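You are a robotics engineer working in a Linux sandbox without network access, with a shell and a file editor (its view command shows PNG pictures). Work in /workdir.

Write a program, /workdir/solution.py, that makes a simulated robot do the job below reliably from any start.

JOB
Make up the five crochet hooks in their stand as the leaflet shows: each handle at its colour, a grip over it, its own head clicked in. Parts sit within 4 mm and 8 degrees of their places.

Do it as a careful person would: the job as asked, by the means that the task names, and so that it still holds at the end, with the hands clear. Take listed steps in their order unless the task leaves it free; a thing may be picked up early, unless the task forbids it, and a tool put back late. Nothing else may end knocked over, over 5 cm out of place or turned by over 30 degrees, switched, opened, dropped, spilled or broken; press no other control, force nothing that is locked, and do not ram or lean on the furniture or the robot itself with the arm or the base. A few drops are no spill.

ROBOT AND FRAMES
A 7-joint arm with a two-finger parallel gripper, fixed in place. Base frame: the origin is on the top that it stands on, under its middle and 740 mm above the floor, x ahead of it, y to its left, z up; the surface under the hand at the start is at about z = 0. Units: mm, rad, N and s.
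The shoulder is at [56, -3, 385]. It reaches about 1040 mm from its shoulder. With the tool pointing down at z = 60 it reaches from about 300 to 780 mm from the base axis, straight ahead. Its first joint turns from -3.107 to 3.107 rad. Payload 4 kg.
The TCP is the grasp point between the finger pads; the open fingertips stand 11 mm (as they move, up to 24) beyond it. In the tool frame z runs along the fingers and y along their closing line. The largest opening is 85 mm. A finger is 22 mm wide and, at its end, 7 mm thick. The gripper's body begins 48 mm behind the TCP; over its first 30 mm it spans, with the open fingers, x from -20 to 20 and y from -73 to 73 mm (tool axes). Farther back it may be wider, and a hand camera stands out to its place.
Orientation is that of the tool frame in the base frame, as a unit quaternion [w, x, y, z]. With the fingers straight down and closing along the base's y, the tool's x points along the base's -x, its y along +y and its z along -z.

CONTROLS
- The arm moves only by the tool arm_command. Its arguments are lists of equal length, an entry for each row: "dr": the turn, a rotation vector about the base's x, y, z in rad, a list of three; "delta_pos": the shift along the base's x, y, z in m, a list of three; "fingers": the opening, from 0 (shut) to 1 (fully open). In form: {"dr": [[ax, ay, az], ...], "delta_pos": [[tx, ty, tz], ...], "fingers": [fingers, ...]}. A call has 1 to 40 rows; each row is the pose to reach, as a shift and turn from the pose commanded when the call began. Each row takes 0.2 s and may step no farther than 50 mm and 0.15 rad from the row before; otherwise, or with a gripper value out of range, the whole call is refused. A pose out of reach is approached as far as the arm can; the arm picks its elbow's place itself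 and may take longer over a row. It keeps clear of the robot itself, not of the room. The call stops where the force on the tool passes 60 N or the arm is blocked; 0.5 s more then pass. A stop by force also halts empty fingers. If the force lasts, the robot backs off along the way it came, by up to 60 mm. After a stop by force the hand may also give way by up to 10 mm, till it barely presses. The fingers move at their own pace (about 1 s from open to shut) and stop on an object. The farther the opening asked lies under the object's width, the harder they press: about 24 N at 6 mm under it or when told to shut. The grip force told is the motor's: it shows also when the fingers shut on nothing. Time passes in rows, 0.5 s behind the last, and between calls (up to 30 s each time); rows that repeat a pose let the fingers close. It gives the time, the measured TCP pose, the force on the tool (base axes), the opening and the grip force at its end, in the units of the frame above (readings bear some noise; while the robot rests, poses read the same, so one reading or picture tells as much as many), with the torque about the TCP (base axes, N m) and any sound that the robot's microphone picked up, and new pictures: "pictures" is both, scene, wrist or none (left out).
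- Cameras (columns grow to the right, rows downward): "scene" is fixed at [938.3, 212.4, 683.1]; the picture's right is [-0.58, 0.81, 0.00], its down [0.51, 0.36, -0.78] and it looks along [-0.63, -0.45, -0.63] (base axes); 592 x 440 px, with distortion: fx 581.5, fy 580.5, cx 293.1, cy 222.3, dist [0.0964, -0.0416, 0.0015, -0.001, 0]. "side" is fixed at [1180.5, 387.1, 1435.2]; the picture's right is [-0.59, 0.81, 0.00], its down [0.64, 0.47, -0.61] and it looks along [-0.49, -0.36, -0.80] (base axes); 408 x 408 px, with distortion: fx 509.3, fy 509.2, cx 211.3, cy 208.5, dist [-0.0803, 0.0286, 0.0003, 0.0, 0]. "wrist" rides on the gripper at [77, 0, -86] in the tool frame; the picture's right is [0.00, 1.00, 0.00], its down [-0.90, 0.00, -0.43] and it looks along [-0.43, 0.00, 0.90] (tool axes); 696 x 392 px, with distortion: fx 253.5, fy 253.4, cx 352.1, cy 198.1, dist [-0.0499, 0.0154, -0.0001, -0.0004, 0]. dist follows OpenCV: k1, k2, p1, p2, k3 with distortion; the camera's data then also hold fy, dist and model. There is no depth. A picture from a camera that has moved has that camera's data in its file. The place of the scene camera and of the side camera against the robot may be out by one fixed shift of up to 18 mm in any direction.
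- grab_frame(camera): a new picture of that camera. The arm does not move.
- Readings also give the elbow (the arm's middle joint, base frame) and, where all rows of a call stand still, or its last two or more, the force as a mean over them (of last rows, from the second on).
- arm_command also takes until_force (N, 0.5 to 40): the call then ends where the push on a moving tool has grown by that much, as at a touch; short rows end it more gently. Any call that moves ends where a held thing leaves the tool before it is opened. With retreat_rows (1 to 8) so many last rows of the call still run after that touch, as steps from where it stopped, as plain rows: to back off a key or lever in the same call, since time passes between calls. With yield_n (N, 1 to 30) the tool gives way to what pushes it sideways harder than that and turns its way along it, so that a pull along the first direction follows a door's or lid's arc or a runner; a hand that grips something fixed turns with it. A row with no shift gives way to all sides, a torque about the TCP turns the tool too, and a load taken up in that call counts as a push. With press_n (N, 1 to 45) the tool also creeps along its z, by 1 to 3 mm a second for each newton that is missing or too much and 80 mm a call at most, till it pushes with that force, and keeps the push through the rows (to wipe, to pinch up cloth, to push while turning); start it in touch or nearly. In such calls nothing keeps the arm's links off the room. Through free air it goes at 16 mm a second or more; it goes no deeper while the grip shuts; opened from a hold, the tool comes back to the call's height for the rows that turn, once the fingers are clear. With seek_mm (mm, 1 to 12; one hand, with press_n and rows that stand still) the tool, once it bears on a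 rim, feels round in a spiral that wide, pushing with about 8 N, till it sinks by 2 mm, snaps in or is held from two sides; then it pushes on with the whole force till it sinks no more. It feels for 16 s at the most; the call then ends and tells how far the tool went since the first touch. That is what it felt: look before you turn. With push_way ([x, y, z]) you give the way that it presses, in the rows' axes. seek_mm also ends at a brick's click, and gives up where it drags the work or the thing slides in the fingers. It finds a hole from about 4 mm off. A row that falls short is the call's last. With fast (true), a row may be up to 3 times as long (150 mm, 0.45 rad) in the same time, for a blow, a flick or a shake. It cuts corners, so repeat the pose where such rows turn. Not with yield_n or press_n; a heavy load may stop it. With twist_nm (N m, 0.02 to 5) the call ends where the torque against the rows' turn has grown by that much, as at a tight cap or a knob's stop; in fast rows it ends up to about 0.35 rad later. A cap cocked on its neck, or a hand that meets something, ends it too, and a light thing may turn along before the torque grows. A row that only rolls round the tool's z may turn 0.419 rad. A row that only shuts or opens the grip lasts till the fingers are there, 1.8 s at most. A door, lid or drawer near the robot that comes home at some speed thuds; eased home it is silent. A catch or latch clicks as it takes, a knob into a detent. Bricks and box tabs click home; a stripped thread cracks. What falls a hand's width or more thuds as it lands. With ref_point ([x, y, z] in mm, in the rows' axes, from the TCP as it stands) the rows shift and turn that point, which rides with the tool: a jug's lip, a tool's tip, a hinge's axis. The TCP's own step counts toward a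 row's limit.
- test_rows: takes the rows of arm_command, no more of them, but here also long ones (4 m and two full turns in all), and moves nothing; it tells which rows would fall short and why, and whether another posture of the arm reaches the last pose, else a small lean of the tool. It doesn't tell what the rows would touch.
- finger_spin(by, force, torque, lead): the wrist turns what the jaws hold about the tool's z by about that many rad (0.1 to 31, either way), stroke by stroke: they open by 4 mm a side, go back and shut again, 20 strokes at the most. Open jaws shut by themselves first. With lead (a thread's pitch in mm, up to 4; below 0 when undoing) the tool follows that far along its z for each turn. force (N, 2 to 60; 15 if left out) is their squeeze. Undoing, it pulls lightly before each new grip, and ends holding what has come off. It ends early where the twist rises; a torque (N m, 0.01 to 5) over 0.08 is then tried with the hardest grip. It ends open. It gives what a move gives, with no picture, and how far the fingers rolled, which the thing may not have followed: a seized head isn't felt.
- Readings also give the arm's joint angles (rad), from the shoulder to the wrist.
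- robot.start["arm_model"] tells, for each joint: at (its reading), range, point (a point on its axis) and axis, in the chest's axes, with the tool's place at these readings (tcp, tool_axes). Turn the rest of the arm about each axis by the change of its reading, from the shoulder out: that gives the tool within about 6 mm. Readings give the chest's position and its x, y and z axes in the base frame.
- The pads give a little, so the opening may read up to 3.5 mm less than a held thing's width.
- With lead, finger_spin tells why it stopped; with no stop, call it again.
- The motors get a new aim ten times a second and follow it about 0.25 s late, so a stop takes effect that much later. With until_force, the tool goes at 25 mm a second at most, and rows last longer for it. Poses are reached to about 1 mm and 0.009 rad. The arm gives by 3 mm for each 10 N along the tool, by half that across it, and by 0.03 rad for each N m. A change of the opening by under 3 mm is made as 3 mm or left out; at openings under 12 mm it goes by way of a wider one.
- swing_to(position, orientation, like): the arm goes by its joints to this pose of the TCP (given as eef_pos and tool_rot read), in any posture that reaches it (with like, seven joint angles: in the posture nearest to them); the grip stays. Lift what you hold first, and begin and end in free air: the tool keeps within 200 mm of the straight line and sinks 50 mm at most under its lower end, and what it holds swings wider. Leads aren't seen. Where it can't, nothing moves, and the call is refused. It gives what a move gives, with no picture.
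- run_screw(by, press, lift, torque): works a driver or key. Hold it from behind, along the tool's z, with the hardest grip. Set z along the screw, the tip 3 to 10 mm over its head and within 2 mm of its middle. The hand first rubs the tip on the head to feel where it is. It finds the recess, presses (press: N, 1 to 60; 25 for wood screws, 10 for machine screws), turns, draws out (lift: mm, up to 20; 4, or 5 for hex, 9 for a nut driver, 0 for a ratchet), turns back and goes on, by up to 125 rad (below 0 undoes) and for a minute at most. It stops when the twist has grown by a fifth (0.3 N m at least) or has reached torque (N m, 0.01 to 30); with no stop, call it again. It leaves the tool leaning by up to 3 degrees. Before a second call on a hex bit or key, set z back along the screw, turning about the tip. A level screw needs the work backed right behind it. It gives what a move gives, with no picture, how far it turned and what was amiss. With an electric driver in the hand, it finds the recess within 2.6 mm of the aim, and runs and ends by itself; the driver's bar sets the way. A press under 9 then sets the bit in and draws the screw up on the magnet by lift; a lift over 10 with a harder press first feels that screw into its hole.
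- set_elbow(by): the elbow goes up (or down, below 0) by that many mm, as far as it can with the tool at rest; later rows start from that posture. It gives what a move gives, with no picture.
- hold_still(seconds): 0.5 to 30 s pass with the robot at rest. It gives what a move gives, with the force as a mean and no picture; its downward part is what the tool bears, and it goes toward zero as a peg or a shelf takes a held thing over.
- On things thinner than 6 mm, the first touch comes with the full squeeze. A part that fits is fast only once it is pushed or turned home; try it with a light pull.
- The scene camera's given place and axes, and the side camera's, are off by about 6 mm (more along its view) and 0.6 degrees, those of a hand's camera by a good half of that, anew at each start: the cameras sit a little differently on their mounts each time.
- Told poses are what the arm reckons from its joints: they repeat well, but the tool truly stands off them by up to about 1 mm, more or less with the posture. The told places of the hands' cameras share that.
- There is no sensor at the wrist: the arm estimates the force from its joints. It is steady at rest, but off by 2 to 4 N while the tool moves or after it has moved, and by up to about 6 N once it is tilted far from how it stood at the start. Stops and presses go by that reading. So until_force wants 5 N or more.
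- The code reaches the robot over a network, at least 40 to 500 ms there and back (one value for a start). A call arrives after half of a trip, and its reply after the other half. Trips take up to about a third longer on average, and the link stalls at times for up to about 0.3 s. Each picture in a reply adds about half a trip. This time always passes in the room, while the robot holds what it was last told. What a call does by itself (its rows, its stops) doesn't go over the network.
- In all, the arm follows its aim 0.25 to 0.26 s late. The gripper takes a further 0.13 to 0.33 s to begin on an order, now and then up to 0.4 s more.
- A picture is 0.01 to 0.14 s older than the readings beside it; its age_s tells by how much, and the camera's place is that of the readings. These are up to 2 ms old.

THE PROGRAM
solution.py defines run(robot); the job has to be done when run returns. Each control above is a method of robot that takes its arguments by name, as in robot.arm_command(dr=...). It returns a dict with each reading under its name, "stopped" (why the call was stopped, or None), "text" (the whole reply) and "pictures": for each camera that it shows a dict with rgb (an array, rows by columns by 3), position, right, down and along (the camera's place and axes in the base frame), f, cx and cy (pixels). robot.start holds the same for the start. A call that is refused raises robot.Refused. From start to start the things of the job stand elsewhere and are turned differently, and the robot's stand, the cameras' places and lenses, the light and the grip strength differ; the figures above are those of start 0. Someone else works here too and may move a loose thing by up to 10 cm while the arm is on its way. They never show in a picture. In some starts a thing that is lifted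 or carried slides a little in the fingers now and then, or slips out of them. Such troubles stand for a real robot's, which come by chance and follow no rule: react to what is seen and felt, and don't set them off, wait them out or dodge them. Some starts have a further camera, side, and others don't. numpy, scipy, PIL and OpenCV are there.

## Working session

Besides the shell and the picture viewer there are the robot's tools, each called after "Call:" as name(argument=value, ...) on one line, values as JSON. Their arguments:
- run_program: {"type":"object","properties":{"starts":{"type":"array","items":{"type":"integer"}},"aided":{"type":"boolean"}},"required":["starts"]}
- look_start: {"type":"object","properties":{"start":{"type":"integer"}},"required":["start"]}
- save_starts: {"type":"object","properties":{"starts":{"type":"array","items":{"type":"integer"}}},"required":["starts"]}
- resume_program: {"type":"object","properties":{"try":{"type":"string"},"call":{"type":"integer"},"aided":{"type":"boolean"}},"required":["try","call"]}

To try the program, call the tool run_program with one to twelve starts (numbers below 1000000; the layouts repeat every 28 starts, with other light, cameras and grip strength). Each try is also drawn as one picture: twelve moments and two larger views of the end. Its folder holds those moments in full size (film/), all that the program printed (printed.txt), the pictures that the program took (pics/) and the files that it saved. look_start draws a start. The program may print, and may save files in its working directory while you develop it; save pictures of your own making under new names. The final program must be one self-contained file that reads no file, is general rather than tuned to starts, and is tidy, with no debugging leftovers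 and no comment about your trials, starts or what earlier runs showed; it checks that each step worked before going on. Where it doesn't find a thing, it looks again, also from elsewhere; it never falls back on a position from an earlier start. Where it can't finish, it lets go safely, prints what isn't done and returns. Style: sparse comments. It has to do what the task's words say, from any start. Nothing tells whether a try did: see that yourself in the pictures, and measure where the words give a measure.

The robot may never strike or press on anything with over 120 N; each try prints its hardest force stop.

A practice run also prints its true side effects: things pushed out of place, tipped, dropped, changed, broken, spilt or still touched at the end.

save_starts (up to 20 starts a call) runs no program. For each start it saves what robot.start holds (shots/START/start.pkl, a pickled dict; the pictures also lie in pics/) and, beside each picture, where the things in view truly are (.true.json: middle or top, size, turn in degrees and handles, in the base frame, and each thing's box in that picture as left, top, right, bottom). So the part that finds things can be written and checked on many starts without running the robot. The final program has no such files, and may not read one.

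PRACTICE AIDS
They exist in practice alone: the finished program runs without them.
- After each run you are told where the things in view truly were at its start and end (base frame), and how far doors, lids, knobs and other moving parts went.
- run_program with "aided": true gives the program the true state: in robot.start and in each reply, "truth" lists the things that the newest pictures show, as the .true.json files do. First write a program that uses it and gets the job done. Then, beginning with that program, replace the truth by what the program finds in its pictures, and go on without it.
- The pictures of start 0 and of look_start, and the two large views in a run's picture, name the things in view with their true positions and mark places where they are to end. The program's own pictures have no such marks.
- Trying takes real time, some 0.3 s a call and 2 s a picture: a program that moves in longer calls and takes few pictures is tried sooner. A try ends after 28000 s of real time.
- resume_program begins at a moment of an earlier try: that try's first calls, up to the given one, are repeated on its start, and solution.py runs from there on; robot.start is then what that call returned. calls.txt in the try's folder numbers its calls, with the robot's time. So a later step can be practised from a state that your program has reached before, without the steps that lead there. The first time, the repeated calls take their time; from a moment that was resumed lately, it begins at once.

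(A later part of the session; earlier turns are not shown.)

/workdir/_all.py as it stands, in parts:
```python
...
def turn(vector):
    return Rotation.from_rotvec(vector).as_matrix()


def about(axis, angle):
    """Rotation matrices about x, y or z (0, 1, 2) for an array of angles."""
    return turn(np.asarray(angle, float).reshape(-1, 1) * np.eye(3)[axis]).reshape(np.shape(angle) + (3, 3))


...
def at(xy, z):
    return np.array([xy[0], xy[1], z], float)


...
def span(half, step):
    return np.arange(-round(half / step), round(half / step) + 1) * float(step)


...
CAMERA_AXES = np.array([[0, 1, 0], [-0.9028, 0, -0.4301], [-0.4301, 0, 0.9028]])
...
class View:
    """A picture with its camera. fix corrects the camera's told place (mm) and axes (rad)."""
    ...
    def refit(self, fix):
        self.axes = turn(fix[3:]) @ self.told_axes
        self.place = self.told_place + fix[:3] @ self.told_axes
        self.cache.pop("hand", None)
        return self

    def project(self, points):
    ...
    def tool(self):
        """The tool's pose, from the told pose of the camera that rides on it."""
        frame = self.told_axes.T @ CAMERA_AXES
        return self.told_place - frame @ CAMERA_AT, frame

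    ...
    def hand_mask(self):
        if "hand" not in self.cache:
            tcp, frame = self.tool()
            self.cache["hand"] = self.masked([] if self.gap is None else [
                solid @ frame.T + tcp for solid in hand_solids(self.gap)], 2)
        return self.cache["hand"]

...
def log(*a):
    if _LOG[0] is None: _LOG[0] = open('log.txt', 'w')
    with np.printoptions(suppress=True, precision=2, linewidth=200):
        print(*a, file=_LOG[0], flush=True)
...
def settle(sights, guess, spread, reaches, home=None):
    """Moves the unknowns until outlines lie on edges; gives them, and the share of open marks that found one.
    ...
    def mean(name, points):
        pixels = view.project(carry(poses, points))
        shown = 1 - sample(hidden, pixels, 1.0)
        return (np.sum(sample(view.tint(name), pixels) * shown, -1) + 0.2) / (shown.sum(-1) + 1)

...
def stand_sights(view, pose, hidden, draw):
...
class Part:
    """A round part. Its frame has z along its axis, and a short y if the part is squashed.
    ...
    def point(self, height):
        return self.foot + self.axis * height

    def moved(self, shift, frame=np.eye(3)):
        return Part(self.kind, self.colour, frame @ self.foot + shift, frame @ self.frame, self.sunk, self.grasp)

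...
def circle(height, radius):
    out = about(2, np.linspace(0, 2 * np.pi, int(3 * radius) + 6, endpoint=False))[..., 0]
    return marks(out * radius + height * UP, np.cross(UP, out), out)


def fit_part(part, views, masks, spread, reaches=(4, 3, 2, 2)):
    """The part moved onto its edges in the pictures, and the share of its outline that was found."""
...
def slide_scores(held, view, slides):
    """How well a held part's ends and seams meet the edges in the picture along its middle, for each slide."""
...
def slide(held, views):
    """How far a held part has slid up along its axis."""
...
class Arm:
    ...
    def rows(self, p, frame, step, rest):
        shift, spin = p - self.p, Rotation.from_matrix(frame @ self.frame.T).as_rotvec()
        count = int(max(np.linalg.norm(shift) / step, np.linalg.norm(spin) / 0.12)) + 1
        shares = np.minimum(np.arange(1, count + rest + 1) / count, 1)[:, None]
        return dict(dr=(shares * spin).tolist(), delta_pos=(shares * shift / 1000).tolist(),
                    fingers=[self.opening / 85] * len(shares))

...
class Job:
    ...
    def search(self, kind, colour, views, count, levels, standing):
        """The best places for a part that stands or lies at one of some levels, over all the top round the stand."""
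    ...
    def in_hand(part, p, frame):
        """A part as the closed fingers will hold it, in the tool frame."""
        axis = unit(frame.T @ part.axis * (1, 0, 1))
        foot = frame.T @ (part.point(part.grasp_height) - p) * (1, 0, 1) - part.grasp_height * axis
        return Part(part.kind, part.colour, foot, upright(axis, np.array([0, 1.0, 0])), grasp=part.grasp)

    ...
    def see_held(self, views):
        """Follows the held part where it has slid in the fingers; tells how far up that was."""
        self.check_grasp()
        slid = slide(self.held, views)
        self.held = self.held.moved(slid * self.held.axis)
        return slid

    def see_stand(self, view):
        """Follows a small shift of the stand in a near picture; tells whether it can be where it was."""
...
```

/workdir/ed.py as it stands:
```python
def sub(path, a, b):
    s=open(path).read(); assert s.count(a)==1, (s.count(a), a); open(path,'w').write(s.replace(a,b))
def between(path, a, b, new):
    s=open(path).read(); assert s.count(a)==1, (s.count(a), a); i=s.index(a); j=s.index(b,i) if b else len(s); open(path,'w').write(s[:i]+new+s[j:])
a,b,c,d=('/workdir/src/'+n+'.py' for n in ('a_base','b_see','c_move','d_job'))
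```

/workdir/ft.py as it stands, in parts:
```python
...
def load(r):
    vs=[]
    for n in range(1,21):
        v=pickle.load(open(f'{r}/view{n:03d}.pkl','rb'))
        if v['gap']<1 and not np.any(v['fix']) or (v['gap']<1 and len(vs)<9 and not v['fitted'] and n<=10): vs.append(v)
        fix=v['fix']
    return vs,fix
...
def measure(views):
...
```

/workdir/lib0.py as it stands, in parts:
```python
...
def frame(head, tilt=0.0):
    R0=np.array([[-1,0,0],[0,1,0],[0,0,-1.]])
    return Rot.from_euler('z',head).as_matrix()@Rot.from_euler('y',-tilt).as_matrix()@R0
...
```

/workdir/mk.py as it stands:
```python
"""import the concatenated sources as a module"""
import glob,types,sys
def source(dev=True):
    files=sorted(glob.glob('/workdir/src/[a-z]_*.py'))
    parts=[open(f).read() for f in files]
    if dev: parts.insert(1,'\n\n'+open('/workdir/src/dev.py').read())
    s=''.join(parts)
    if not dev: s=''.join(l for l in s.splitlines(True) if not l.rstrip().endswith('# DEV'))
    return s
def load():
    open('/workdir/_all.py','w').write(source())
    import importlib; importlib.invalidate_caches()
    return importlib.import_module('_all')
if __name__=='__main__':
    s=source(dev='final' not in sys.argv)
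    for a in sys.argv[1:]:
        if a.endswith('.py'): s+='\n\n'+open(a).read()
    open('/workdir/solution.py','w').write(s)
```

```bash
cd /workdir && cat > ft2.py <<'EOF'
import sys,glob,pickle,re,numpy as np,mk
A=mk.load(); A.log=lambda *a:None
import ft
ft.A=A
from scipy.optimize import least_squares
TIP=np.array([10.3,0,22.0])
def calib(views,pose,fix0,s):
    for v in views: v.refit(fix0)
    dx=ft.measure([v for v in views if v.gap<1])[0]
    t=A.CAMERA_AXES@(np.array([11+dx,0,22])-A.CAMERA_AT); l=A.turn(fix0[3:])@(t-fix0[:3]); m=l[1]/l[2]
    t=A.CAMERA_AXES@(TIP-A.CAMERA_AT)
    def mounted(x):
        f=np.array(x[3:]); n=A.turn(f[3:]).T@(0,1,-m); f[1]+=n@(t-f[:3]*(1,0,1))/n[1]; return f
    def drawer(view): return lambda x,points: view.refit(mounted(x)).project(points@A.about(2,x[2]).T+A.at(x,0))
    def sights(x): return [s for v in views for s in A.stand_sights(v.refit(mounted(x)),x[:3],v.hand_mask(),drawer(v))]
    spread=np.array([20,20,0.1,4,s,4]+[0.008]*3); home=np.r_[pose,np.zeros(6)]; x=np.r_[pose,fix0]; x[4]=0
    x=A.settle(sights,x,spread,(5,4,3,2,2),home)[0]
    return mounted(x),x[:3],dx
def picks(r):
    """(kind, colour, first guess, close view no., commanded p, held views)"""
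    out=[];cur=None;lastview=0;lastp=None
    for l in open(r+'/log.txt'):
        w=l.split()
        if not w: continue
        if w[0]=='VIEW': lastview=int(w[1])
        if w[0]=='.' and w[2]=='move': lastp=np.array(l.split('[')[1].split(']')[0].split(),float)
        if w[0]=='GRASP':
            m=re.match(r'GRASP (?:the (\w+)|a) (\w+) +\[([^\]]*)\]',l)
            cur=m and dict(colour=m[1] or 'black',kind=m[2],mid=np.array(m[3].split(),float),cv=[])
        if cur and w[0]=='close_in': cur['cv'].append(lastview); cur['mid']=cur['mid']+np.array(l.split('[')[1].split(']')[0].split(),float)
        if cur and w[0]=='closed': cur['p']=lastp
        if cur and w[0]=='slide' and 'p' in cur: cur['hv']=(lastview-1,lastview); out.append(cur); cur=None
    return out
def V(r,n): return pickle.load(open(f'{r}/view{n:03d}.pkl','rb'))
def evaluate(r,fix):
    res=[]
    for c in picks(r):
        part=A.Part(c['kind'],c['colour'],(0,0,0)); z=dict(handle=6,grip=0,head=10)[c['kind']]
        if abs(c['mid'][2]-z-part.centre)>1.5: continue
        part=A.Part(c['kind'],c['colour'],A.at(c['mid'],z))
        v=V(r,c['cv'][-1]); view=A.View(v['pic'],fix,v['gap']); lean=0.015 if part.kind=='handle' else 0.003
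        found,share=A.fit_part(part,[view],[view.hand_mask()],(3,3,0.2,lean,lean),(4,3,2,2))
        F=view.tool()[1]
        held=A.Job.in_hand(found,c['p'],F)
        hv=[V(r,n) for n in c['hv']]; hv=[A.View(v['pic'],fix,v['gap']) for v in hv]
        s=A.span(3,0.1); sc=np.mean([A.slide_scores(held,w,s) for w in hv],0)
        res.append((s[sc.argmax()],sc.max()))
    return np.array(res)
if __name__=='__main__':
  R=[]
  for r in sorted(sum((glob.glob('/workdir/runs/'+g) for g in sys.argv[1:]),[])):
    vs,fix=ft.load(r); stand=V(r,12)['stand']
    views=[A.View(v['pic'],fix,v['gap']) for v in vs]
    row=[];txt=''
    for s in (None,0.02):
        f=fix if s is None else calib(views,stand,fix,s)[0]
        e=evaluate(r,f); k=len(e)//5
        row+=[np.mean(np.sort(e[:,0])[k:len(e)-k]),np.median(abs(e[:,0])),e[:,1].mean()]; txt+=' %s %s'%(f[:3].round(1),np.degrees(f[3:]).round(2))
    R.append(row); print(r.split('/')[-1],np.round(row,2),txt,flush=True)
  R=np.array(R); print('mean',R.mean(0).round(2),'std',R.std(0).round(2))
EOF
time python3 ft2.py '037_*' '028_start7[2-7]' 022_start46 022_start49
```

```text
022_start46 [0.44 0.6  2.85 0.32 0.4  2.83]  [2.2 0.8 2. ] [ 0.29 -0.04 -0.35] [ 2.2 -0.1  1.8] [ 0.44 -0.05 -0.31]
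022_start49 [ 0.02  0.3   2.58 -0.18  0.4   2.57]  [-0.5 -0.6  0.7] [ 0.21 -0.31  0.21] [-0.9 -1.7  0.7] [ 0.42 -0.4   0.28]
028_start72 [-0.5   0.6   2.44 -0.4   0.6   2.41]  [-1.5 -0.1  2.5] [ 0.28  0.09 -0.29] [-1.4  0.5  2.6] [ 0.16  0.12 -0.34]
028_start73 [ 0.02  0.5   2.6  -0.09  0.5   2.59]  [ 1.5 -4.3 -3.1] [ 0.35  0.02 -0.09] [ 1.5 -4.9 -3.3] [ 0.46  0.02 -0.06]
028_start74 [-0.08  0.5   2.75 -0.1   0.5   2.75]  [-3.3  2.  -0.7] [0.15 0.07 0.08] [-3.1  1.7 -0.9] [0.19 0.11 0.09]
028_start75 [0.33 0.4  2.97 0.2  0.4  2.93]  [-0.4 -0.8  4.3] [ 0.01 -0.04 -0.06] [-0.4 -1.   4.3] [ 0.06 -0.05 -0.06]
028_start76 [-0.01  0.4   2.92 -0.08  0.4   2.89]  [ 2.3 -2.1  0.5] [ 0.24 -0.29  0.09] [ 2.2 -2.4  0.5] [ 0.28 -0.3   0.1 ]
028_start77 [0.39 0.4  2.82 0.19 0.2  2.83]  [-1.9  3.4 -1.3] [ 0.13  0.17 -0.15] [-2.1  2.3 -1.5] [ 0.31  0.1  -0.03]
037_start1016 [2.11 2.3  2.6  1.47 1.6  2.62]  [ 1.   5.4 -0.8] [-0.31  0.47  0.33] [ 1.1  3.4 -1. ] [0.05 0.46 0.38]
037_start90 [0.53 1.1  2.32 0.62 1.4  2.28]  [0.5 0.1 7.4] [-0.1  -0.15 -0.31] [0.5 1.  7.6] [-0.27 -0.15 -0.35]
037_start91 [0.08 0.1  2.66 0.24 0.3  2.62]  [ 1.1 -2.1 -0.2] [ 0.17 -0.06 -0.23] [ 1.4 -1.6 -0.4] [ 0.09  0.01 -0.25]
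037_start92 [0.1  0.6  2.91 0.03 0.5  2.93]  [3.1 1.7 1.3] [ 0.15 -0.09 -0.19] [3.2 1.3 1.2] [ 0.21 -0.08 -0.21]
037_start93 [0.28 0.4  2.58 0.12 0.4  2.55]  [ 3.8  1.7 -0.1] [ 0.14 -0.07 -0.03] [ 3.7  1.  -0.3] [ 0.26 -0.09  0.02]
mean [0.29 0.63 2.69 0.18 0.58 2.68] std [0.59 0.53 0.19 0.45 0.4  0.2 ]
real	1m2.509s
user	1m1.068s
sys	0m1.281s
```

```bash
cd /workdir && cat > ft3.py <<'EOF'
import sys,numpy as np,cv2
from ft2 import *
from PIL import Image
r='runs/'+sys.argv[1]; P=picks(r); ims=[]
def crop(v,view,part,tag):
    c=view.project(part.middle); s=6; hx,hy=26,44
    x0,y0=int(c[0])-hx,int(c[1])-hy
    im=np.asarray(v['pic']['rgb'],np.uint8)[y0:y0+2*hy,x0:x0+2*hx]
    im=cv2.resize((255*(im/255)**0.7).astype(np.uint8),None,fx=s,fy=s,interpolation=cv2.INTER_CUBIC)
    for h,rad in part.profile:
        t=np.linspace(0,2*np.pi,16,endpoint=False)
        for p in view.project(part.point(h)+rad*(np.cos(t)[:,None]*part.frame[:,0]+np.sin(t)[:,None]*part.frame[:,1])):
            q=(p-(x0,y0)+0.5)*s-0.5; cv2.circle(im,tuple(np.round(q*16).astype(int).tolist()),18,(0,255,255),-1,cv2.LINE_AA,4)
    cv2.putText(im,tag,(4,16),0,0.6,(255,0,255),2); ims.append(im)
for i in map(int,sys.argv[2:]):
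    c=P[i]; part=A.Part(c['kind'],c['colour'],(0,0,0)); part=A.Part(c['kind'],c['colour'],c['mid']-part.centre*A.UP)
    for n in c['cv']:
        v=V(r,n); crop(v,A.View(v['pic'],v['fix'],v['gap']),part,str(n))
    for n in c['hv']:
        v=V(r,n); view=A.View(v['pic'],v['fix'],v['gap']); crop(v,view,A.Part(*v['held']).moved(*view.tool()),str(n))
Image.fromarray(np.vstack([np.hstack(ims[i:i+4]) for i in range(0,len(ims),4)])).save('v/m.png')
EOF
python3 ft3.py 038_start1016 5 11
```

```text
(no output)
```

View /workdir/v/m.png

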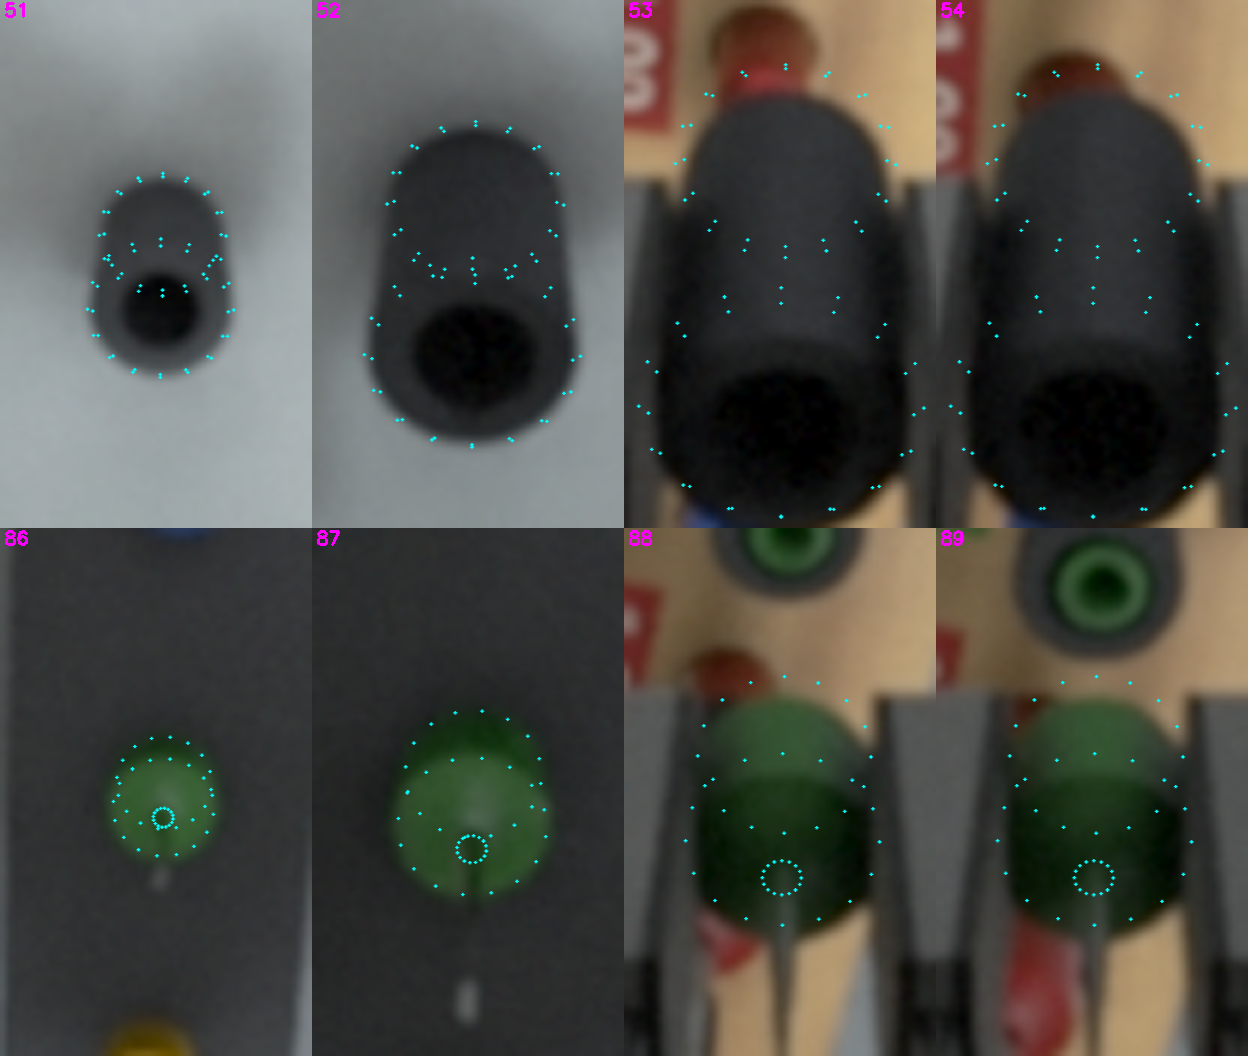

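```bash
cd /workdir && cat > sl2.py <<'EOF'
import sys,glob,re,numpy as np
for r in sorted(sum((glob.glob('/workdir/runs/'+g) for g in sys.argv[1:]),[])):
    if '1016' in r: continue
    cur=None;rows=[]
    for l in open(r+'/log.txt'):
        w=l.split()
        if not w: continue
        if w[0]=='GRASP': cur=dict(n=' '.join(w[1:4]).split('[')[0],s=[],e=[],t=re.search(r'tilt (\S+)',l)[1]); rows.append(cur)
        if not cur: continue
        if w[0]=='slide' and float(w[2])>max(float(w[4])+0.45+0.03*abs(float(w[1])),1.7): cur['s'].append(float(w[1])); cur['e'].append('S%s(%s/%s)'%(w[1],w[2],w[4]))
        if w[0]=='ENTER': cur['e'].append('lag'+w[3])
        if w[0]=='HOME': cur['e'].append('short'+w[3])
        if w[0]=='TROUBLE': cur['e'].append('TROUBLE')
    for c in rows:
        if c['s']: print(r.split('/')[-1],c['n'],'tilt',c['t'],' '.join(c['e']))
EOF
python3 sl2.py '022_*' '023_*' '028_*' '029_*' '036_*' '037_*' | sort -k3,4 | awk '{print}' | cut -c1-150
```

```text
028_start71 the blue handle tilt -0 S2.5(3.04/2.05) lag-0.1 short2.0
029_start83 the blue handle tilt -0 S3.25(2.23/1.59) lag0.2 short2.0
029_start86 the blue handle tilt 12 S-3.75(2.88/1.10) lag-0.1 short-1.3
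023_start65 the blue head tilt -18 S-2.0(2.60/0.98) lag1.0 short-0.9
029_start83 the blue head tilt -24 S-2.0(3.30/1.07) lag2.1 short1.3 short-3.3 short-4.0 short-4.2 TROUBLE
036_start88 the blue head tilt -18 S-2.0(3.17/1.27) lag0.3 short-2.1
022_start44 the green handle tilt -0 S1.75(3.17/2.03) lag0.2 short1.4
023_start54 the green handle tilt -0 S1.5(2.66/1.42) lag-0.2 short1.8
023_start56 the green handle tilt -0 S2.25(3.59/1.73) lag0.1 short0.8
028_start66 the green handle tilt -6 S-1.75(2.30/1.73) lag-0.4 short-2.4
029_start86 the green handle tilt -0 S2.75(2.11/0.85) lag-0.4 short0.3
037_start90 the green handle tilt 18 S3.75(2.28/1.32) lag-0.2 short3.6
023_start60 the green head tilt -24 S-1.5(2.98/2.32) lag0.5 short-1.1
022_start46 a grip  tilt -0 S1.75(2.46/1.16) lag-0.1 short0.6
023_start57 a grip  tilt 12 S3.25(2.45/1.76) lag-0.2 short2.1
023_start62 a grip  tilt 42 S3.5(2.12/1.24) lag-0.5 S2.5(2.73/2.14) short2.7
028_start66 a grip  tilt -12 S3.0(2.54/1.55) lag0.3 short1.4
028_start67 a grip  tilt -0 S1.5(2.49/1.90) lag-0.1 short0.3
028_start75 a grip  tilt -0 lag-0.3 S1.5(2.56/2.06) short-1.0
029_start86 a grip  tilt 66 lag3.8 lag0.1 S2.0(2.76/1.05) short-2.4
022_start52 the purple handle tilt -0 S4.5(1.99/0.77) lag0.5 short4.2
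036_start83 the purple handle tilt -6 S3.0(2.28/0.99) lag0.0 short2.9
037_start93 the purple handle tilt -0 S1.5(2.68/2.08) lag0.0 short0.1
023_start62 the red handle tilt 12 S2.75(2.09/1.12) lag0.3 short0.6
037_start90 the red handle tilt 12 S2.0(2.16/1.28) lag0.1 short2.0
029_start83 the yellow handle tilt -0 S1.5(2.41/1.80) lag0.4 short1.5
029_start87 the yellow handle tilt -0 S1.75(1.78/1.19) lag0.3 short1.0
036_start83 the yellow handle tilt -0 S1.75(2.17/1.08) lag0.3 short1.6
036_start88 the yellow handle tilt 6 S1.75(3.19/1.86) lag-0.2 short0.6
022_start44 the yellow head tilt -18 S-2.0(2.18/1.06) lag0.4 short-1.2
023_start61 the yellow head tilt -12 S-3.5(2.41/0.58) lag0.4 short-1.1
028_start76 the yellow head tilt -12 S-2.25(2.44/0.77) lag1.0 short-0.2
```

```bash
cd /workdir && cat > /tmp/e.py <<'EOF'
from ed import *
sub(d, '''        slid = slide(self.held, views)
''', '''        slid = slide(self.held, views)
        # A head that is taken to hang lower than it does would not be felt to miss its hole.
        if self.held.kind == "head" and slid < 0:
            slid = min(slid + 4, 0)
''')
EOF
python3 /tmp/e.py; python3 lint.py; python3 mk.py
```

```text
unused def run
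undefined set() 1703 lines
```

Call:
run_program(starts=[95,96,97,98,99,100,101,102,103,104,105,106])

```text
start 95: the program ran to its end; ended at 787 s after 370 calls; force stops 0; side effects: none; picture: runs/039_start95/film.png
truly, at the start (base frame, mm): hook stand middle [174.0, -568.0, 17.0], turned 120.0 degrees; green hook handle middle [388.0, -583.0, 49.0], turned 137.0 degrees; rubber grip middle [377.0, -691.0, 20.0], turned 179.0 degrees; red hook handle middle [315.0, -514.0, 49.0], turned 137.0 degrees; rubber grip middle [272.0, -710.0, 20.0], turned -74.0 degrees; blue hook handle middle [461.0, -651.0, 49.0], turned 137.0 degrees; rubber grip middle [23.0, -399.0, 20.0], turned 102.0 degrees; purple hook handle middle [352.0, -548.0, 49.0], turned 137.0 degrees; rubber grip middle [-1.0, -474.0, 20.0], turned 53.0 degrees; yellow hook handle middle [425.0, -617.0, 49.0], turned 137.0 degrees; rubber grip middle [7.0, -326.0, 20.0], turned 125.0 degrees; green hook head middle [179.0, -257.0, 44.0], turned 104.0 degrees; red hook head middle [216.0, -402.0, 44.0], turned 104.0 degrees; blue hook head middle [167.0, -208.0, 44.0], turned 104.0 degrees; purple hook head middle [204.0, -354.0, 44.0], turned 104.0 degrees; yellow hook head middle [191.0, -305.0, 44.0], turned 104.0 degrees
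truly, at the end (base frame, mm): hook stand middle [174.0, -568.0, 17.0], turned 120.0 degrees; green hook handle middle [226.0, -658.0, 55.0], turned 134.0 degrees; rubber grip middle [199.0, -612.0, 78.0], turned -61.0 degrees; red hook handle middle [200.0, -612.0, 55.0], turned 137.0 degrees; rubber grip middle [226.0, -657.0, 78.0], turned -81.0 degrees; blue hook handle middle [174.0, -568.0, 55.0], turned 137.0 degrees; rubber grip middle [148.0, -523.0, 78.0], turned 109.0 degrees; purple hook handle middle [148.0, -523.0, 55.0], turned 137.0 degrees; rubber grip middle [121.0, -477.0, 78.0], turned 53.0 degrees; yellow hook handle middle [121.0, -478.0, 55.0], turned 143.0 degrees; rubber grip middle [174.0, -568.0, 78.0], turned 147.0 degrees; green hook head middle [226.0, -658.0, 120.0], turned 179.0 degrees; red hook head middle [200.0, -612.0, 120.0], turned 104.0 degrees; blue hook head middle [174.0, -568.0, 120.0], turned 104.0 degrees; purple hook head middle [147.0, -523.0, 120.0], turned 96.0 degrees; yellow hook head middle [121.0, -478.0, 120.0], turned 112.0 degrees
Looking round again: a grip is no longer where it was.

start 96: the program ran to its end; ended at 812 s after 384 calls; force stops 0; side effects: none; picture: runs/039_start96/film.png
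truly, at the start (base frame, mm): hook stand middle [432.0, -281.0, 17.0], turned 179.0 degrees; green hook handle middle [597.0, -173.0, 49.0], turned -176.0 degrees; rubber grip middle [634.0, -255.0, 20.0], turned 80.0 degrees; red hook handle middle [497.0, -180.0, 49.0], turned -176.0 degrees; rubber grip middle [628.0, -326.0, 20.0], turned -164.0 degrees; blue hook handle middle [697.0, -166.0, 49.0], turned -176.0 degrees; rubber grip middle [255.0, -274.0, 20.0], turned -136.0 degrees; purple hook handle middle [547.0, -177.0, 49.0], turned -176.0 degrees; rubber grip middle [313.0, -172.0, 20.0], turned 163.0 degrees; yellow hook handle middle [647.0, -170.0, 49.0], turned -176.0 degrees; rubber grip middle [196.0, -193.0, 20.0], turned 164.0 degrees; green hook head middle [313.0, -62.0, 44.0], turned 175.0 degrees; red hook head middle [462.0, -74.0, 44.0], turned 175.0 degrees; blue hook head middle [263.0, -58.0, 44.0], turned 175.0 degrees; purple hook head middle [413.0, -70.0, 44.0], turned 175.0 degrees; yellow hook head middle [363.0, -66.0, 44.0], turned 175.0 degrees
truly, at the end (base frame, mm): hook stand middle [432.0, -281.0, 17.0], turned 179.0 degrees; green hook handle middle [536.0, -282.0, 55.0], turned -175.0 degrees; rubber grip middle [535.0, -282.0, 78.0], turned 81.0 degrees; red hook handle middle [484.0, -281.0, 55.0], turned -176.0 degrees; rubber grip middle [484.0, -282.0, 78.0], turned -162.0 degrees; blue hook handle middle [432.0, -281.0, 55.0], turned -176.0 degrees; rubber grip middle [327.0, -280.0, 78.0], turned -123.0 degrees; purple hook handle middle [380.0, -281.0, 55.0], turned 169.0 degrees; rubber grip middle [379.0, -281.0, 78.0], turned 173.0 degrees; yellow hook handle middle [328.0, -279.0, 55.0], turned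 -176.0 degrees; rubber grip middle [431.0, -280.0, 78.0], turned 73.0 degrees; green hook head middle [536.0, -282.0, 120.0], turned 168.0 degrees; red hook head middle [483.0, -281.0, 120.0], turned 168.0 degrees; blue hook head middle [432.0, -281.0, 120.0], turned -170.0 degrees; purple hook head middle [380.0, -280.0, 120.0], turned 168.0 degrees; yellow hook head middle [328.0, -279.0, 120.0], turned -169.0 degrees
Looking round again: a grip is not in the hand.

start 97: the program ran to its end; ended at 1450 s after 571 calls; force stops 0; side effects: none; picture: runs/039_start97/film.png
truly, at the start (base frame, mm): hook stand middle [232.0, -473.0, 17.0], turned 138.0 degrees; green hook handle middle [444.0, -488.0, 49.0], turned 121.0 degrees; rubber grip middle [328.0, -742.0, 20.0], turned -90.0 degrees; red hook handle middle [392.0, -403.0, 49.0], turned 121.0 degrees; rubber grip middle [407.0, -610.0, 20.0], turned 69.0 degrees; blue hook handle middle [496.0, -574.0, 49.0], turned 121.0 degrees; rubber grip middle [98.0, -339.0, 20.0], turned -173.0 degrees; purple hook handle middle [418.0, -446.0, 49.0], turned 121.0 degrees; rubber grip middle [-23.0, -403.0, 20.0], turned -44.0 degrees; yellow hook handle middle [470.0, -531.0, 49.0], turned 121.0 degrees; rubber grip middle [-86.0, -442.0, 20.0], turned -79.0 degrees; green hook head middle [202.0, -238.0, 44.0], turned 142.0 degrees; red hook head middle [321.0, -330.0, 44.0], turned 142.0 degrees; blue hook head middle [162.0, -208.0, 44.0], turned 142.0 degrees; purple hook head middle [281.0, -299.0, 44.0], turned 142.0 degrees; yellow hook head middle [242.0, -269.0, 44.0], turned 142.0 degrees
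truly, at the end (base frame, mm): hook stand middle [233.0, -473.0, 17.0], turned 137.0 degrees; green hook handle middle [309.0, -543.0, 55.0], turned 122.0 degrees; rubber grip middle [271.0, -507.0, 78.0], turned -111.0 degrees; red hook handle middle [271.0, -508.0, 55.0], turned 121.0 degrees; rubber grip middle [310.0, -543.0, 78.0], turned 69.0 degrees; blue hook handle middle [232.0, -472.0, 55.0], turned 135.0 degrees; rubber grip middle [195.0, -437.0, 78.0], turned -151.0 degrees; purple hook handle middle [195.0, -437.0, 55.0], turned 121.0 degrees; rubber grip middle [156.0, -402.0, 78.0], turned -14.0 degrees; yellow hook handle middle [156.0, -402.0, 55.0], turned 114.0 degrees; rubber grip middle [232.0, -472.0, 78.0], turned 86.0 degrees; green hook head middle [309.0, -543.0, 120.0], turned 169.0 degrees; red hook head middle [271.0, -508.0, 120.0], turned -4.0 degrees; blue hook head middle [232.0, -472.0, 120.0], turned 142.0 degrees; purple hook head middle [195.0, -437.0, 120.0], turned -155.0 degrees; yellow hook head middle [156.0, -402.0, 120.0], turned 127.0 degrees
Looking round again: a grip is not in the hand.
Looking round again: a grip does not show in its place.
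Looking round again: the red head is not in the hand.
Looking round again: the purple head is not in the hand.

start 98: the program ran to its end; ended at 660 s after 342 calls; force stops 0; side effects: none; picture: runs/039_start98/film.png
truly, at the start (base frame, mm): hook stand middle [375.0, -360.0, 17.0], turned -170.0 degrees; green hook handle middle [430.0, -125.0, 49.0], turned -171.0 degrees; rubber grip middle [620.0, -254.0, 20.0], turned 102.0 degrees; red hook handle middle [331.0, -140.0, 49.0], turned -171.0 degrees; rubber grip middle [496.0, -464.0, 20.0], turned -106.0 degrees; blue hook handle middle [529.0, -110.0, 49.0], turned -171.0 degrees; rubber grip middle [237.0, -468.0, 20.0], turned -143.0 degrees; purple hook handle middle [380.0, -132.0, 49.0], turned -171.0 degrees; rubber grip middle [116.0, -446.0, 20.0], turned 163.0 degrees; yellow hook handle middle [479.0, -118.0, 49.0], turned -171.0 degrees; rubber grip middle [13.0, -337.0, 20.0], turned -177.0 degrees; green hook head middle [185.0, -239.0, 44.0], turned -174.0 degrees; red hook head middle [334.0, -223.0, 44.0], turned -174.0 degrees; blue hook head middle [135.0, -244.0, 44.0], turned -174.0 degrees; purple hook head middle [285.0, -228.0, 44.0], turned -174.0 degrees; yellow hook head middle [235.0, -234.0, 44.0], turned -174.0 degrees
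truly, at the end (base frame, mm): hook stand middle [375.0, -360.0, 17.0], turned -170.0 degrees; green hook handle middle [477.0, -342.0, 55.0], turned -179.0 degrees; rubber grip middle [477.0, -342.0, 78.0], turned 101.0 degrees; red hook handle middle [426.0, -351.0, 55.0], turned -141.0 degrees; rubber grip middle [427.0, -352.0, 78.0], turned -128.0 degrees; blue hook handle middle [375.0, -360.0, 55.0], turned -170.0 degrees; rubber grip middle [273.0, -378.0, 78.0], turned -136.0 degrees; purple hook handle middle [324.0, -369.0, 55.0], turned -164.0 degrees; rubber grip middle [324.0, -370.0, 78.0], turned 168.0 degrees; yellow hook handle middle [272.0, -378.0, 55.0], turned -180.0 degrees; rubber grip middle [375.0, -360.0, 78.0], turned 132.0 degrees; green hook head middle [477.0, -342.0, 120.0], turned -159.0 degrees; red hook head middle [426.0, -351.0, 120.0], turned -174.0 degrees; blue hook head middle [375.0, -360.0, 120.0], turned -91.0 degrees; purple hook head middle [324.0, -369.0, 120.0], turned -174.0 degrees; yellow hook head middle [272.0, -378.0, 120.0], turned 133.0 degrees

start 99: the program ran to its end; ended at 664 s after 341 calls; force stops 0; side effects: none; picture: runs/039_start99/film.png
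truly, at the start (base frame, mm): hook stand middle [172.0, -457.0, 17.0], turned -30.0 degrees; green hook handle middle [374.0, -444.0, 49.0], turned 129.0 degrees; rubber grip middle [304.0, -653.0, 20.0], turned -60.0 degrees; red hook handle middle [310.0, -367.0, 49.0], turned 129.0 degrees; rubber grip middle [348.0, -601.0, 20.0], turned 29.0 degrees; blue hook handle middle [437.0, -521.0, 49.0], turned 129.0 degrees; rubber grip middle [99.0, -267.0, 20.0], turned -135.0 degrees; purple hook handle middle [342.0, -405.0, 49.0], turned 129.0 degrees; rubber grip middle [-48.0, -332.0, 20.0], turned 171.0 degrees; yellow hook handle middle [405.0, -483.0, 49.0], turned 129.0 degrees; rubber grip middle [53.0, -248.0, 20.0], turned 116.0 degrees; green hook head middle [139.0, -202.0, 44.0], turned 147.0 degrees; red hook head middle [265.0, -284.0, 44.0], turned 147.0 degrees; blue hook head middle [97.0, -175.0, 44.0], turned 147.0 degrees; purple hook head middle [223.0, -257.0, 44.0], turned 147.0 degrees; yellow hook head middle [181.0, -230.0, 44.0], turned 147.0 degrees
truly, at the end (base frame, mm): hook stand middle [172.0, -457.0, 17.0], turned -30.0 degrees; green hook handle middle [82.0, -406.0, 55.0], turned 129.0 degrees; rubber grip middle [216.0, -483.0, 78.0], turned -15.0 degrees; red hook handle middle [126.0, -431.0, 55.0], turned 129.0 degrees; rubber grip middle [262.0, -509.0, 78.0], turned 30.0 degrees; blue hook handle middle [172.0, -457.0, 55.0], turned 129.0 degrees; rubber grip middle [126.0, -431.0, 78.0], turned -107.0 degrees; purple hook handle middle [217.0, -483.0, 55.0], turned 130.0 degrees; rubber grip middle [82.0, -406.0, 78.0], turned 142.0 degrees; yellow hook handle middle [262.0, -508.0, 55.0], turned 130.0 degrees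; rubber grip middle [172.0, -457.0, 78.0], turned -176.0 degrees; green hook head middle [82.0, -406.0, 120.0], turned 80.0 degrees; red hook head middle [127.0, -431.0, 120.0], turned 140.0 degrees; blue hook head middle [172.0, -457.0, 120.0], turned 102.0 degrees; purple hook head middle [217.0, -483.0, 120.0], turned 140.0 degrees; yellow hook head middle [262.0, -508.0, 120.0], turned 140.0 degrees

start 100: the program ran to its end; ended at 712 s after 346 calls; force stops 0; side effects: none; picture: runs/039_start100/film.png
truly, at the start (base frame, mm): hook stand middle [465.0, -291.0, 17.0], turned 173.0 degrees; green hook handle middle [547.0, -97.0, 49.0], turned 178.0 degrees; rubber grip middle [726.0, -314.0, 20.0], turned -174.0 degrees; red hook handle middle [447.0, -93.0, 49.0], turned 178.0 degrees; rubber grip middle [688.0, -217.0, 20.0], turned 171.0 degrees; blue hook handle middle [647.0, -102.0, 49.0], turned 178.0 degrees; rubber grip middle [248.0, -280.0, 20.0], turned 176.0 degrees; purple hook handle middle [497.0, -95.0, 49.0], turned 178.0 degrees; rubber grip middle [161.0, -383.0, 20.0], turned -103.0 degrees; yellow hook handle middle [597.0, -100.0, 49.0], turned 178.0 degrees; rubber grip middle [137.0, -260.0, 20.0], turned -170.0 degrees; green hook head middle [197.0, -180.0, 44.0], turned 174.0 degrees; red hook head middle [346.0, -195.0, 44.0], turned 174.0 degrees; blue hook head middle [147.0, -175.0, 44.0], turned 174.0 degrees; purple hook head middle [297.0, -190.0, 44.0], turned 174.0 degrees; yellow hook head middle [247.0, -185.0, 44.0], turned 174.0 degrees
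truly, at the end (base frame, mm): hook stand middle [465.0, -291.0, 17.0], turned 173.0 degrees; green hook handle middle [568.0, -304.0, 55.0], turned 178.0 degrees; rubber grip middle [516.0, -296.0, 78.0], turned 179.0 degrees; red hook handle middle [516.0, -297.0, 55.0], turned 170.0 degrees; rubber grip middle [568.0, -304.0, 78.0], turned 171.0 degrees; blue hook handle middle [464.0, -291.0, 55.0], turned 179.0 degrees; rubber grip middle [413.0, -285.0, 78.0], turned -155.0 degrees; purple hook handle middle [413.0, -285.0, 55.0], turned 178.0 degrees; rubber grip middle [361.0, -279.0, 78.0], turned -95.0 degrees; yellow hook handle middle [361.0, -279.0, 55.0], turned 174.0 degrees; rubber grip middle [464.0, -292.0, 78.0], turned -104.0 degrees; green hook head middle [568.0, -304.0, 120.0], turned 151.0 degrees; red hook head middle [516.0, -297.0, 120.0], turned 174.0 degrees; blue hook head middle [464.0, -291.0, 120.0], turned -127.0 degrees; purple hook head middle [413.0, -285.0, 120.0], turned 174.0 degrees; yellow hook head middle [361.0, -279.0, 120.0], turned -141.0 degrees

start 101: the program ran to its end; ended at 691 s after 353 calls; force stops 0; side effects: none; picture: runs/039_start101/film.png
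truly, at the start (base frame, mm): hook stand middle [92.0, -533.0, 17.0], turned 117.0 degrees; green hook handle middle [306.0, -492.0, 49.0], turned 123.0 degrees; rubber grip middle [375.0, -741.0, 20.0], turned 103.0 degrees; red hook handle middle [252.0, -407.0, 49.0], turned 123.0 degrees; rubber grip middle [187.0, -695.0, 20.0], turned 145.0 degrees; blue hook handle middle [360.0, -576.0, 49.0], turned 123.0 degrees; rubber grip middle [-1.0, -295.0, 20.0], turned 0.0 degrees; purple hook handle middle [279.0, -449.0, 49.0], turned 123.0 degrees; rubber grip middle [19.0, -358.0, 20.0], turned 42.0 degrees; yellow hook handle middle [333.0, -534.0, 49.0], turned 123.0 degrees; rubber grip middle [-79.0, -227.0, 20.0], turned 118.0 degrees; green hook head middle [65.0, -243.0, 44.0], turned 127.0 degrees; red hook head middle [154.0, -364.0, 44.0], turned 127.0 degrees; blue hook head middle [35.0, -203.0, 44.0], turned 127.0 degrees; purple hook head middle [124.0, -323.0, 44.0], turned 127.0 degrees; yellow hook head middle [94.0, -283.0, 44.0], turned 127.0 degrees
truly, at the end (base frame, mm): hook stand middle [92.0, -533.0, 17.0], turned 117.0 degrees; green hook handle middle [139.0, -626.0, 55.0], turned 123.0 degrees; rubber grip middle [115.0, -579.0, 78.0], turned 129.0 degrees; red hook handle middle [115.0, -579.0, 55.0], turned 116.0 degrees; rubber grip middle [138.0, -626.0, 78.0], turned 152.0 degrees; blue hook handle middle [91.0, -533.0, 55.0], turned 124.0 degrees; rubber grip middle [69.0, -487.0, 78.0], turned 38.0 degrees; purple hook handle middle [69.0, -487.0, 55.0], turned 122.0 degrees; rubber grip middle [45.0, -440.0, 78.0], turned 59.0 degrees; yellow hook handle middle [45.0, -440.0, 55.0], turned 116.0 degrees; rubber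 grip middle [91.0, -532.0, 78.0], turned 170.0 degrees; green hook head middle [139.0, -626.0, 120.0], turned -173.0 degrees; red hook head middle [115.0, -579.0, 120.0], turned 119.0 degrees; blue hook head middle [92.0, -533.0, 120.0], turned 157.0 degrees; purple hook head middle [69.0, -487.0, 120.0], turned 119.0 degrees; yellow hook head middle [45.0, -440.0, 120.0], turned 142.0 degrees

start 102: the program ran to its end; ended at 727 s after 341 calls; force stops 0; side effects: none; picture: runs/039_start102/film.png
truly, at the start (base frame, mm): hook stand middle [540.0, 125.0, 17.0], turned 180.0 degrees; green hook handle middle [697.0, 213.0, 49.0], turned 180.0 degrees; rubber grip middle [820.0, 43.0, 20.0], turned -109.0 degrees; red hook handle middle [597.0, 214.0, 49.0], turned 180.0 degrees; rubber grip middle [719.0, 90.0, 20.0], turned -92.0 degrees; blue hook handle middle [797.0, 213.0, 49.0], turned 180.0 degrees; rubber grip middle [472.0, 210.0, 20.0], turned -100.0 degrees; purple hook handle middle [647.0, 214.0, 49.0], turned 180.0 degrees; rubber grip middle [348.0, 77.0, 20.0], turned 136.0 degrees; yellow hook handle middle [747.0, 213.0, 49.0], turned 180.0 degrees; rubber grip middle [306.0, 82.0, 20.0], turned -166.0 degrees; green hook head middle [350.0, 268.0, 44.0], turned -180.0 degrees; red hook head middle [500.0, 269.0, 44.0], turned -180.0 degrees; blue hook head middle [300.0, 268.0, 44.0], turned -180.0 degrees; purple hook head middle [450.0, 269.0, 44.0], turned -180.0 degrees; yellow hook head middle [400.0, 268.0, 44.0], turned -180.0 degrees
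truly, at the end (base frame, mm): hook stand middle [540.0, 125.0, 17.0], turned 180.0 degrees; green hook handle middle [644.0, 125.0, 55.0], turned -180.0 degrees; rubber grip middle [592.0, 125.0, 78.0], turned -108.0 degrees; red hook handle middle [592.0, 125.0, 55.0], turned -180.0 degrees; rubber grip middle [644.0, 125.0, 78.0], turned -94.0 degrees; blue hook handle middle [540.0, 125.0, 55.0], turned 120.0 degrees; rubber grip middle [487.0, 125.0, 78.0], turned -135.0 degrees; purple hook handle middle [488.0, 125.0, 55.0], turned -179.0 degrees; rubber grip middle [436.0, 126.0, 78.0], turned 144.0 degrees; yellow hook handle middle [436.0, 125.0, 55.0], turned -98.0 degrees; rubber grip middle [540.0, 126.0, 78.0], turned -158.0 degrees; green hook head middle [643.0, 124.0, 120.0], turned 173.0 degrees; red hook head middle [591.0, 125.0, 120.0], turned -180.0 degrees; blue hook head middle [539.0, 125.0, 120.0], turned 135.0 degrees; purple hook head middle [488.0, 125.0, 120.0], turned -179.0 degrees; yellow hook head middle [435.0, 125.0, 120.0], turned 157.0 degrees

start 103: the program ran to its end; ended at 757 s after 336 calls; force stops 0; side effects: none; picture: runs/039_start103/film.png
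truly, at the start (base frame, mm): hook stand middle [176.0, -477.0, 17.0], turned 156.0 degrees; green hook handle middle [381.0, -490.0, 49.0], turned 135.0 degrees; rubber grip middle [327.0, -685.0, 20.0], turned 5.0 degrees; red hook handle middle [311.0, -419.0, 49.0], turned 135.0 degrees; rubber grip middle [330.0, -584.0, 20.0], turned -148.0 degrees; blue hook handle middle [452.0, -562.0, 49.0], turned 135.0 degrees; rubber grip middle [2.0, -359.0, 20.0], turned -130.0 degrees; purple hook handle middle [346.0, -455.0, 49.0], turned 135.0 degrees; rubber grip middle [25.0, -316.0, 20.0], turned -75.0 degrees; yellow hook handle middle [416.0, -526.0, 49.0], turned 135.0 degrees; rubber grip middle [-69.0, -352.0, 20.0], turned 101.0 degrees; green hook head middle [191.0, -216.0, 44.0], turned 122.0 degrees; red hook head middle [270.0, -343.0, 44.0], turned 122.0 degrees; blue hook head middle [164.0, -174.0, 44.0], turned 122.0 degrees; purple hook head middle [244.0, -301.0, 44.0], turned 122.0 degrees; yellow hook head middle [217.0, -259.0, 44.0], turned 122.0 degrees
truly, at the end (base frame, mm): hook stand middle [176.0, -477.0, 17.0], turned 156.0 degrees; green hook handle middle [271.0, -519.0, 55.0], turned 135.0 degrees; rubber grip middle [224.0, -497.0, 78.0], turned 20.0 degrees; red hook handle middle [223.0, -497.0, 55.0], turned 136.0 degrees; rubber grip middle [271.0, -519.0, 78.0], turned -149.0 degrees; blue hook handle middle [176.0, -476.0, 55.0], turned 135.0 degrees; rubber grip middle [81.0, -434.0, 78.0], turned -118.0 degrees; purple hook handle middle [129.0, -455.0, 55.0], turned 135.0 degrees; rubber grip middle [177.0, -477.0, 78.0], turned -15.0 degrees; yellow hook handle middle [81.0, -434.0, 55.0], turned 134.0 degrees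; rubber grip middle [129.0, -456.0, 78.0], turned 125.0 degrees; green hook head middle [271.0, -519.0, 120.0], turned 115.0 degrees; red hook head middle [223.0, -497.0, 120.0], turned 122.0 degrees; blue hook head middle [176.0, -476.0, 120.0], turned 160.0 degrees; purple hook head middle [129.0, -455.0, 120.0], turned 115.0 degrees; yellow hook head middle [81.0, -434.0, 120.0], turned 153.0 degrees

start 104: the program ran to its end; ended at 773 s after 339 calls; force stops 0; side effects: none; picture: runs/039_start104/film.png
truly, at the start (base frame, mm): hook stand middle [192.0, -485.0, 17.0], turned 157.0 degrees; green hook handle middle [386.0, -485.0, 49.0], turned 137.0 degrees; rubber grip middle [423.0, -663.0, 20.0], turned 27.0 degrees; red hook handle middle [313.0, -416.0, 49.0], turned 137.0 degrees; rubber grip middle [362.0, -583.0, 20.0], turned -135.0 degrees; blue hook handle middle [459.0, -553.0, 49.0], turned 137.0 degrees; rubber grip middle [66.0, -308.0, 20.0], turned 81.0 degrees; purple hook handle middle [349.0, -451.0, 49.0], turned 137.0 degrees; rubber grip middle [15.0, -288.0, 20.0], turned 114.0 degrees; yellow hook handle middle [422.0, -519.0, 49.0], turned 137.0 degrees; rubber grip middle [-22.0, -361.0, 20.0], turned 96.0 degrees; green hook head middle [167.0, -229.0, 44.0], turned 131.0 degrees; red hook head middle [265.0, -343.0, 44.0], turned 131.0 degrees; blue hook head middle [135.0, -191.0, 44.0], turned 131.0 degrees; purple hook head middle [232.0, -305.0, 44.0], turned 131.0 degrees; yellow hook head middle [200.0, -267.0, 44.0], turned 131.0 degrees
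truly, at the end (base frame, mm): hook stand middle [192.0, -485.0, 17.0], turned 157.0 degrees; green hook handle middle [288.0, -525.0, 55.0], turned 136.0 degrees; rubber grip middle [240.0, -504.0, 78.0], turned -71.0 degrees; red hook handle middle [240.0, -505.0, 55.0], turned 137.0 degrees; rubber grip middle [288.0, -524.0, 78.0], turned -158.0 degrees; blue hook handle middle [192.0, -484.0, 55.0], turned 138.0 degrees; rubber grip middle [144.0, -464.0, 78.0], turned 105.0 degrees; purple hook handle middle [144.0, -464.0, 55.0], turned 137.0 degrees; rubber grip middle [193.0, -485.0, 78.0], turned -170.0 degrees; yellow hook handle middle [96.0, -443.0, 55.0], turned 137.0 degrees; rubber grip middle [96.0, -444.0, 78.0], turned 58.0 degrees; green hook head middle [288.0, -525.0, 120.0], turned 131.0 degrees; red hook head middle [240.0, -505.0, 120.0], turned 130.0 degrees; blue hook head middle [192.0, -484.0, 120.0], turned 176.0 degrees; purple hook head middle [144.0, -464.0, 120.0], turned 130.0 degrees; yellow hook head middle [96.0, -444.0, 120.0], turned 160.0 degrees

start 105: the program ran to its end; ended at 720 s after 345 calls; force stops 0; side effects: none; picture: runs/039_start105/film.png
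truly, at the start (base frame, mm): hook stand middle [133.0, -557.0, 17.0], turned -57.0 degrees; green hook handle middle [341.0, -536.0, 49.0], turned 117.0 degrees; rubber grip middle [168.0, -763.0, 20.0], turned 74.0 degrees; red hook handle middle [296.0, -447.0, 49.0], turned 117.0 degrees; rubber grip middle [234.0, -696.0, 20.0], turned -42.0 degrees; blue hook handle middle [386.0, -625.0, 49.0], turned 117.0 degrees; rubber grip middle [-8.0, -454.0, 20.0], turned -178.0 degrees; purple hook handle middle [318.0, -492.0, 49.0], turned 117.0 degrees; rubber grip middle [-36.0, -484.0, 20.0], turned -139.0 degrees; yellow hook handle middle [364.0, -581.0, 49.0], turned 117.0 degrees; rubber grip middle [16.0, -397.0, 20.0], turned -161.0 degrees; green hook head middle [126.0, -290.0, 44.0], turned 153.0 degrees; red hook head middle [260.0, -358.0, 44.0], turned 153.0 degrees; blue hook head middle [81.0, -268.0, 44.0], turned 153.0 degrees; purple hook head middle [215.0, -335.0, 44.0], turned 153.0 degrees; yellow hook head middle [171.0, -313.0, 44.0], turned 153.0 degrees
truly, at the end (base frame, mm): hook stand middle [133.0, -557.0, 17.0], turned -57.0 degrees; green hook handle middle [77.0, -469.0, 55.0], turned 117.0 degrees; rubber grip middle [162.0, -600.0, 78.0], turned 67.0 degrees; red hook handle middle [105.0, -513.0, 55.0], turned 118.0 degrees; rubber grip middle [190.0, -644.0, 78.0], turned -50.0 degrees; blue hook handle middle [133.0, -556.0, 55.0], turned 111.0 degrees; rubber grip middle [106.0, -513.0, 78.0], turned 146.0 degrees; purple hook handle middle [161.0, -600.0, 55.0], turned 117.0 degrees; rubber grip middle [76.0, -469.0, 78.0], turned -114.0 degrees; yellow hook handle middle [189.0, -644.0, 55.0], turned 117.0 degrees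; rubber grip middle [133.0, -556.0, 78.0], turned -147.0 degrees; green hook head middle [77.0, -469.0, 120.0], turned 168.0 degrees; red hook head middle [105.0, -513.0, 120.0], turned 146.0 degrees; blue hook head middle [133.0, -556.0, 120.0], turned 176.0 degrees; purple hook head middle [161.0, -600.0, 120.0], turned 153.0 degrees; yellow hook head middle [189.0, -644.0, 120.0], turned -154.0 degrees

start 106: the program ran to its end; ended at 944 s after 425 calls; force stops 0; side effects: none; picture: runs/039_start106/film.png
truly, at the start (base frame, mm): hook stand middle [174.0, -470.0, 17.0], turned 127.0 degrees; green hook handle middle [346.0, -300.0, 49.0], turned 130.0 degrees; rubber grip middle [451.0, -572.0, 20.0], turned 94.0 degrees; red hook handle middle [281.0, -224.0, 49.0], turned 130.0 degrees; rubber grip middle [362.0, -445.0, 20.0], turned 155.0 degrees; blue hook handle middle [411.0, -376.0, 49.0], turned 130.0 degrees; rubber grip middle [1.0, -352.0, 20.0], turned -136.0 degrees; purple hook handle middle [313.0, -262.0, 49.0], turned 130.0 degrees; rubber grip middle [-13.0, -277.0, 20.0], turned 118.0 degrees; yellow hook handle middle [378.0, -338.0, 49.0], turned 130.0 degrees; rubber grip middle [-66.0, -197.0, 20.0], turned 111.0 degrees; green hook head middle [95.0, -218.0, 44.0], turned 133.0 degrees; red hook head middle [197.0, -328.0, 44.0], turned 133.0 degrees; blue hook head middle [61.0, -182.0, 44.0], turned 133.0 degrees; purple hook head middle [163.0, -291.0, 44.0], turned 133.0 degrees; yellow hook head middle [129.0, -255.0, 44.0], turned 133.0 degrees
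truly, at the end (base frame, mm): hook stand middle [174.0, -470.0, 17.0], turned 127.0 degrees; green hook handle middle [237.0, -553.0, 55.0], turned 131.0 degrees; rubber grip middle [205.0, -511.0, 78.0], turned 71.0 degrees; red hook handle middle [205.0, -511.0, 55.0], turned 111.0 degrees; rubber grip middle [236.0, -553.0, 78.0], turned 125.0 degrees; blue hook handle middle [174.0, -470.0, 55.0], turned 131.0 degrees; rubber grip middle [111.0, -387.0, 78.0], turned -111.0 degrees; purple hook handle middle [142.0, -429.0, 55.0], turned 123.0 degrees; rubber grip middle [142.0, -430.0, 78.0], turned 163.0 degrees; yellow hook handle middle [111.0, -387.0, 55.0], turned 115.0 degrees; rubber grip middle [174.0, -470.0, 78.0], turned 179.0 degrees; green hook head middle [237.0, -553.0, 120.0], turned 103.0 degrees; red hook head middle [205.0, -511.0, 120.0], turned 126.0 degrees; blue hook head middle [174.0, -470.0, 120.0], turned 80.0 degrees; purple hook head middle [142.0, -429.0, 120.0], turned 126.0 degrees; yellow hook head middle [111.0, -387.0, 120.0], turned 156.0 degrees
Looking round again: the red handle is not in the hand.
Looking round again: the red handle does not show in its place.
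```

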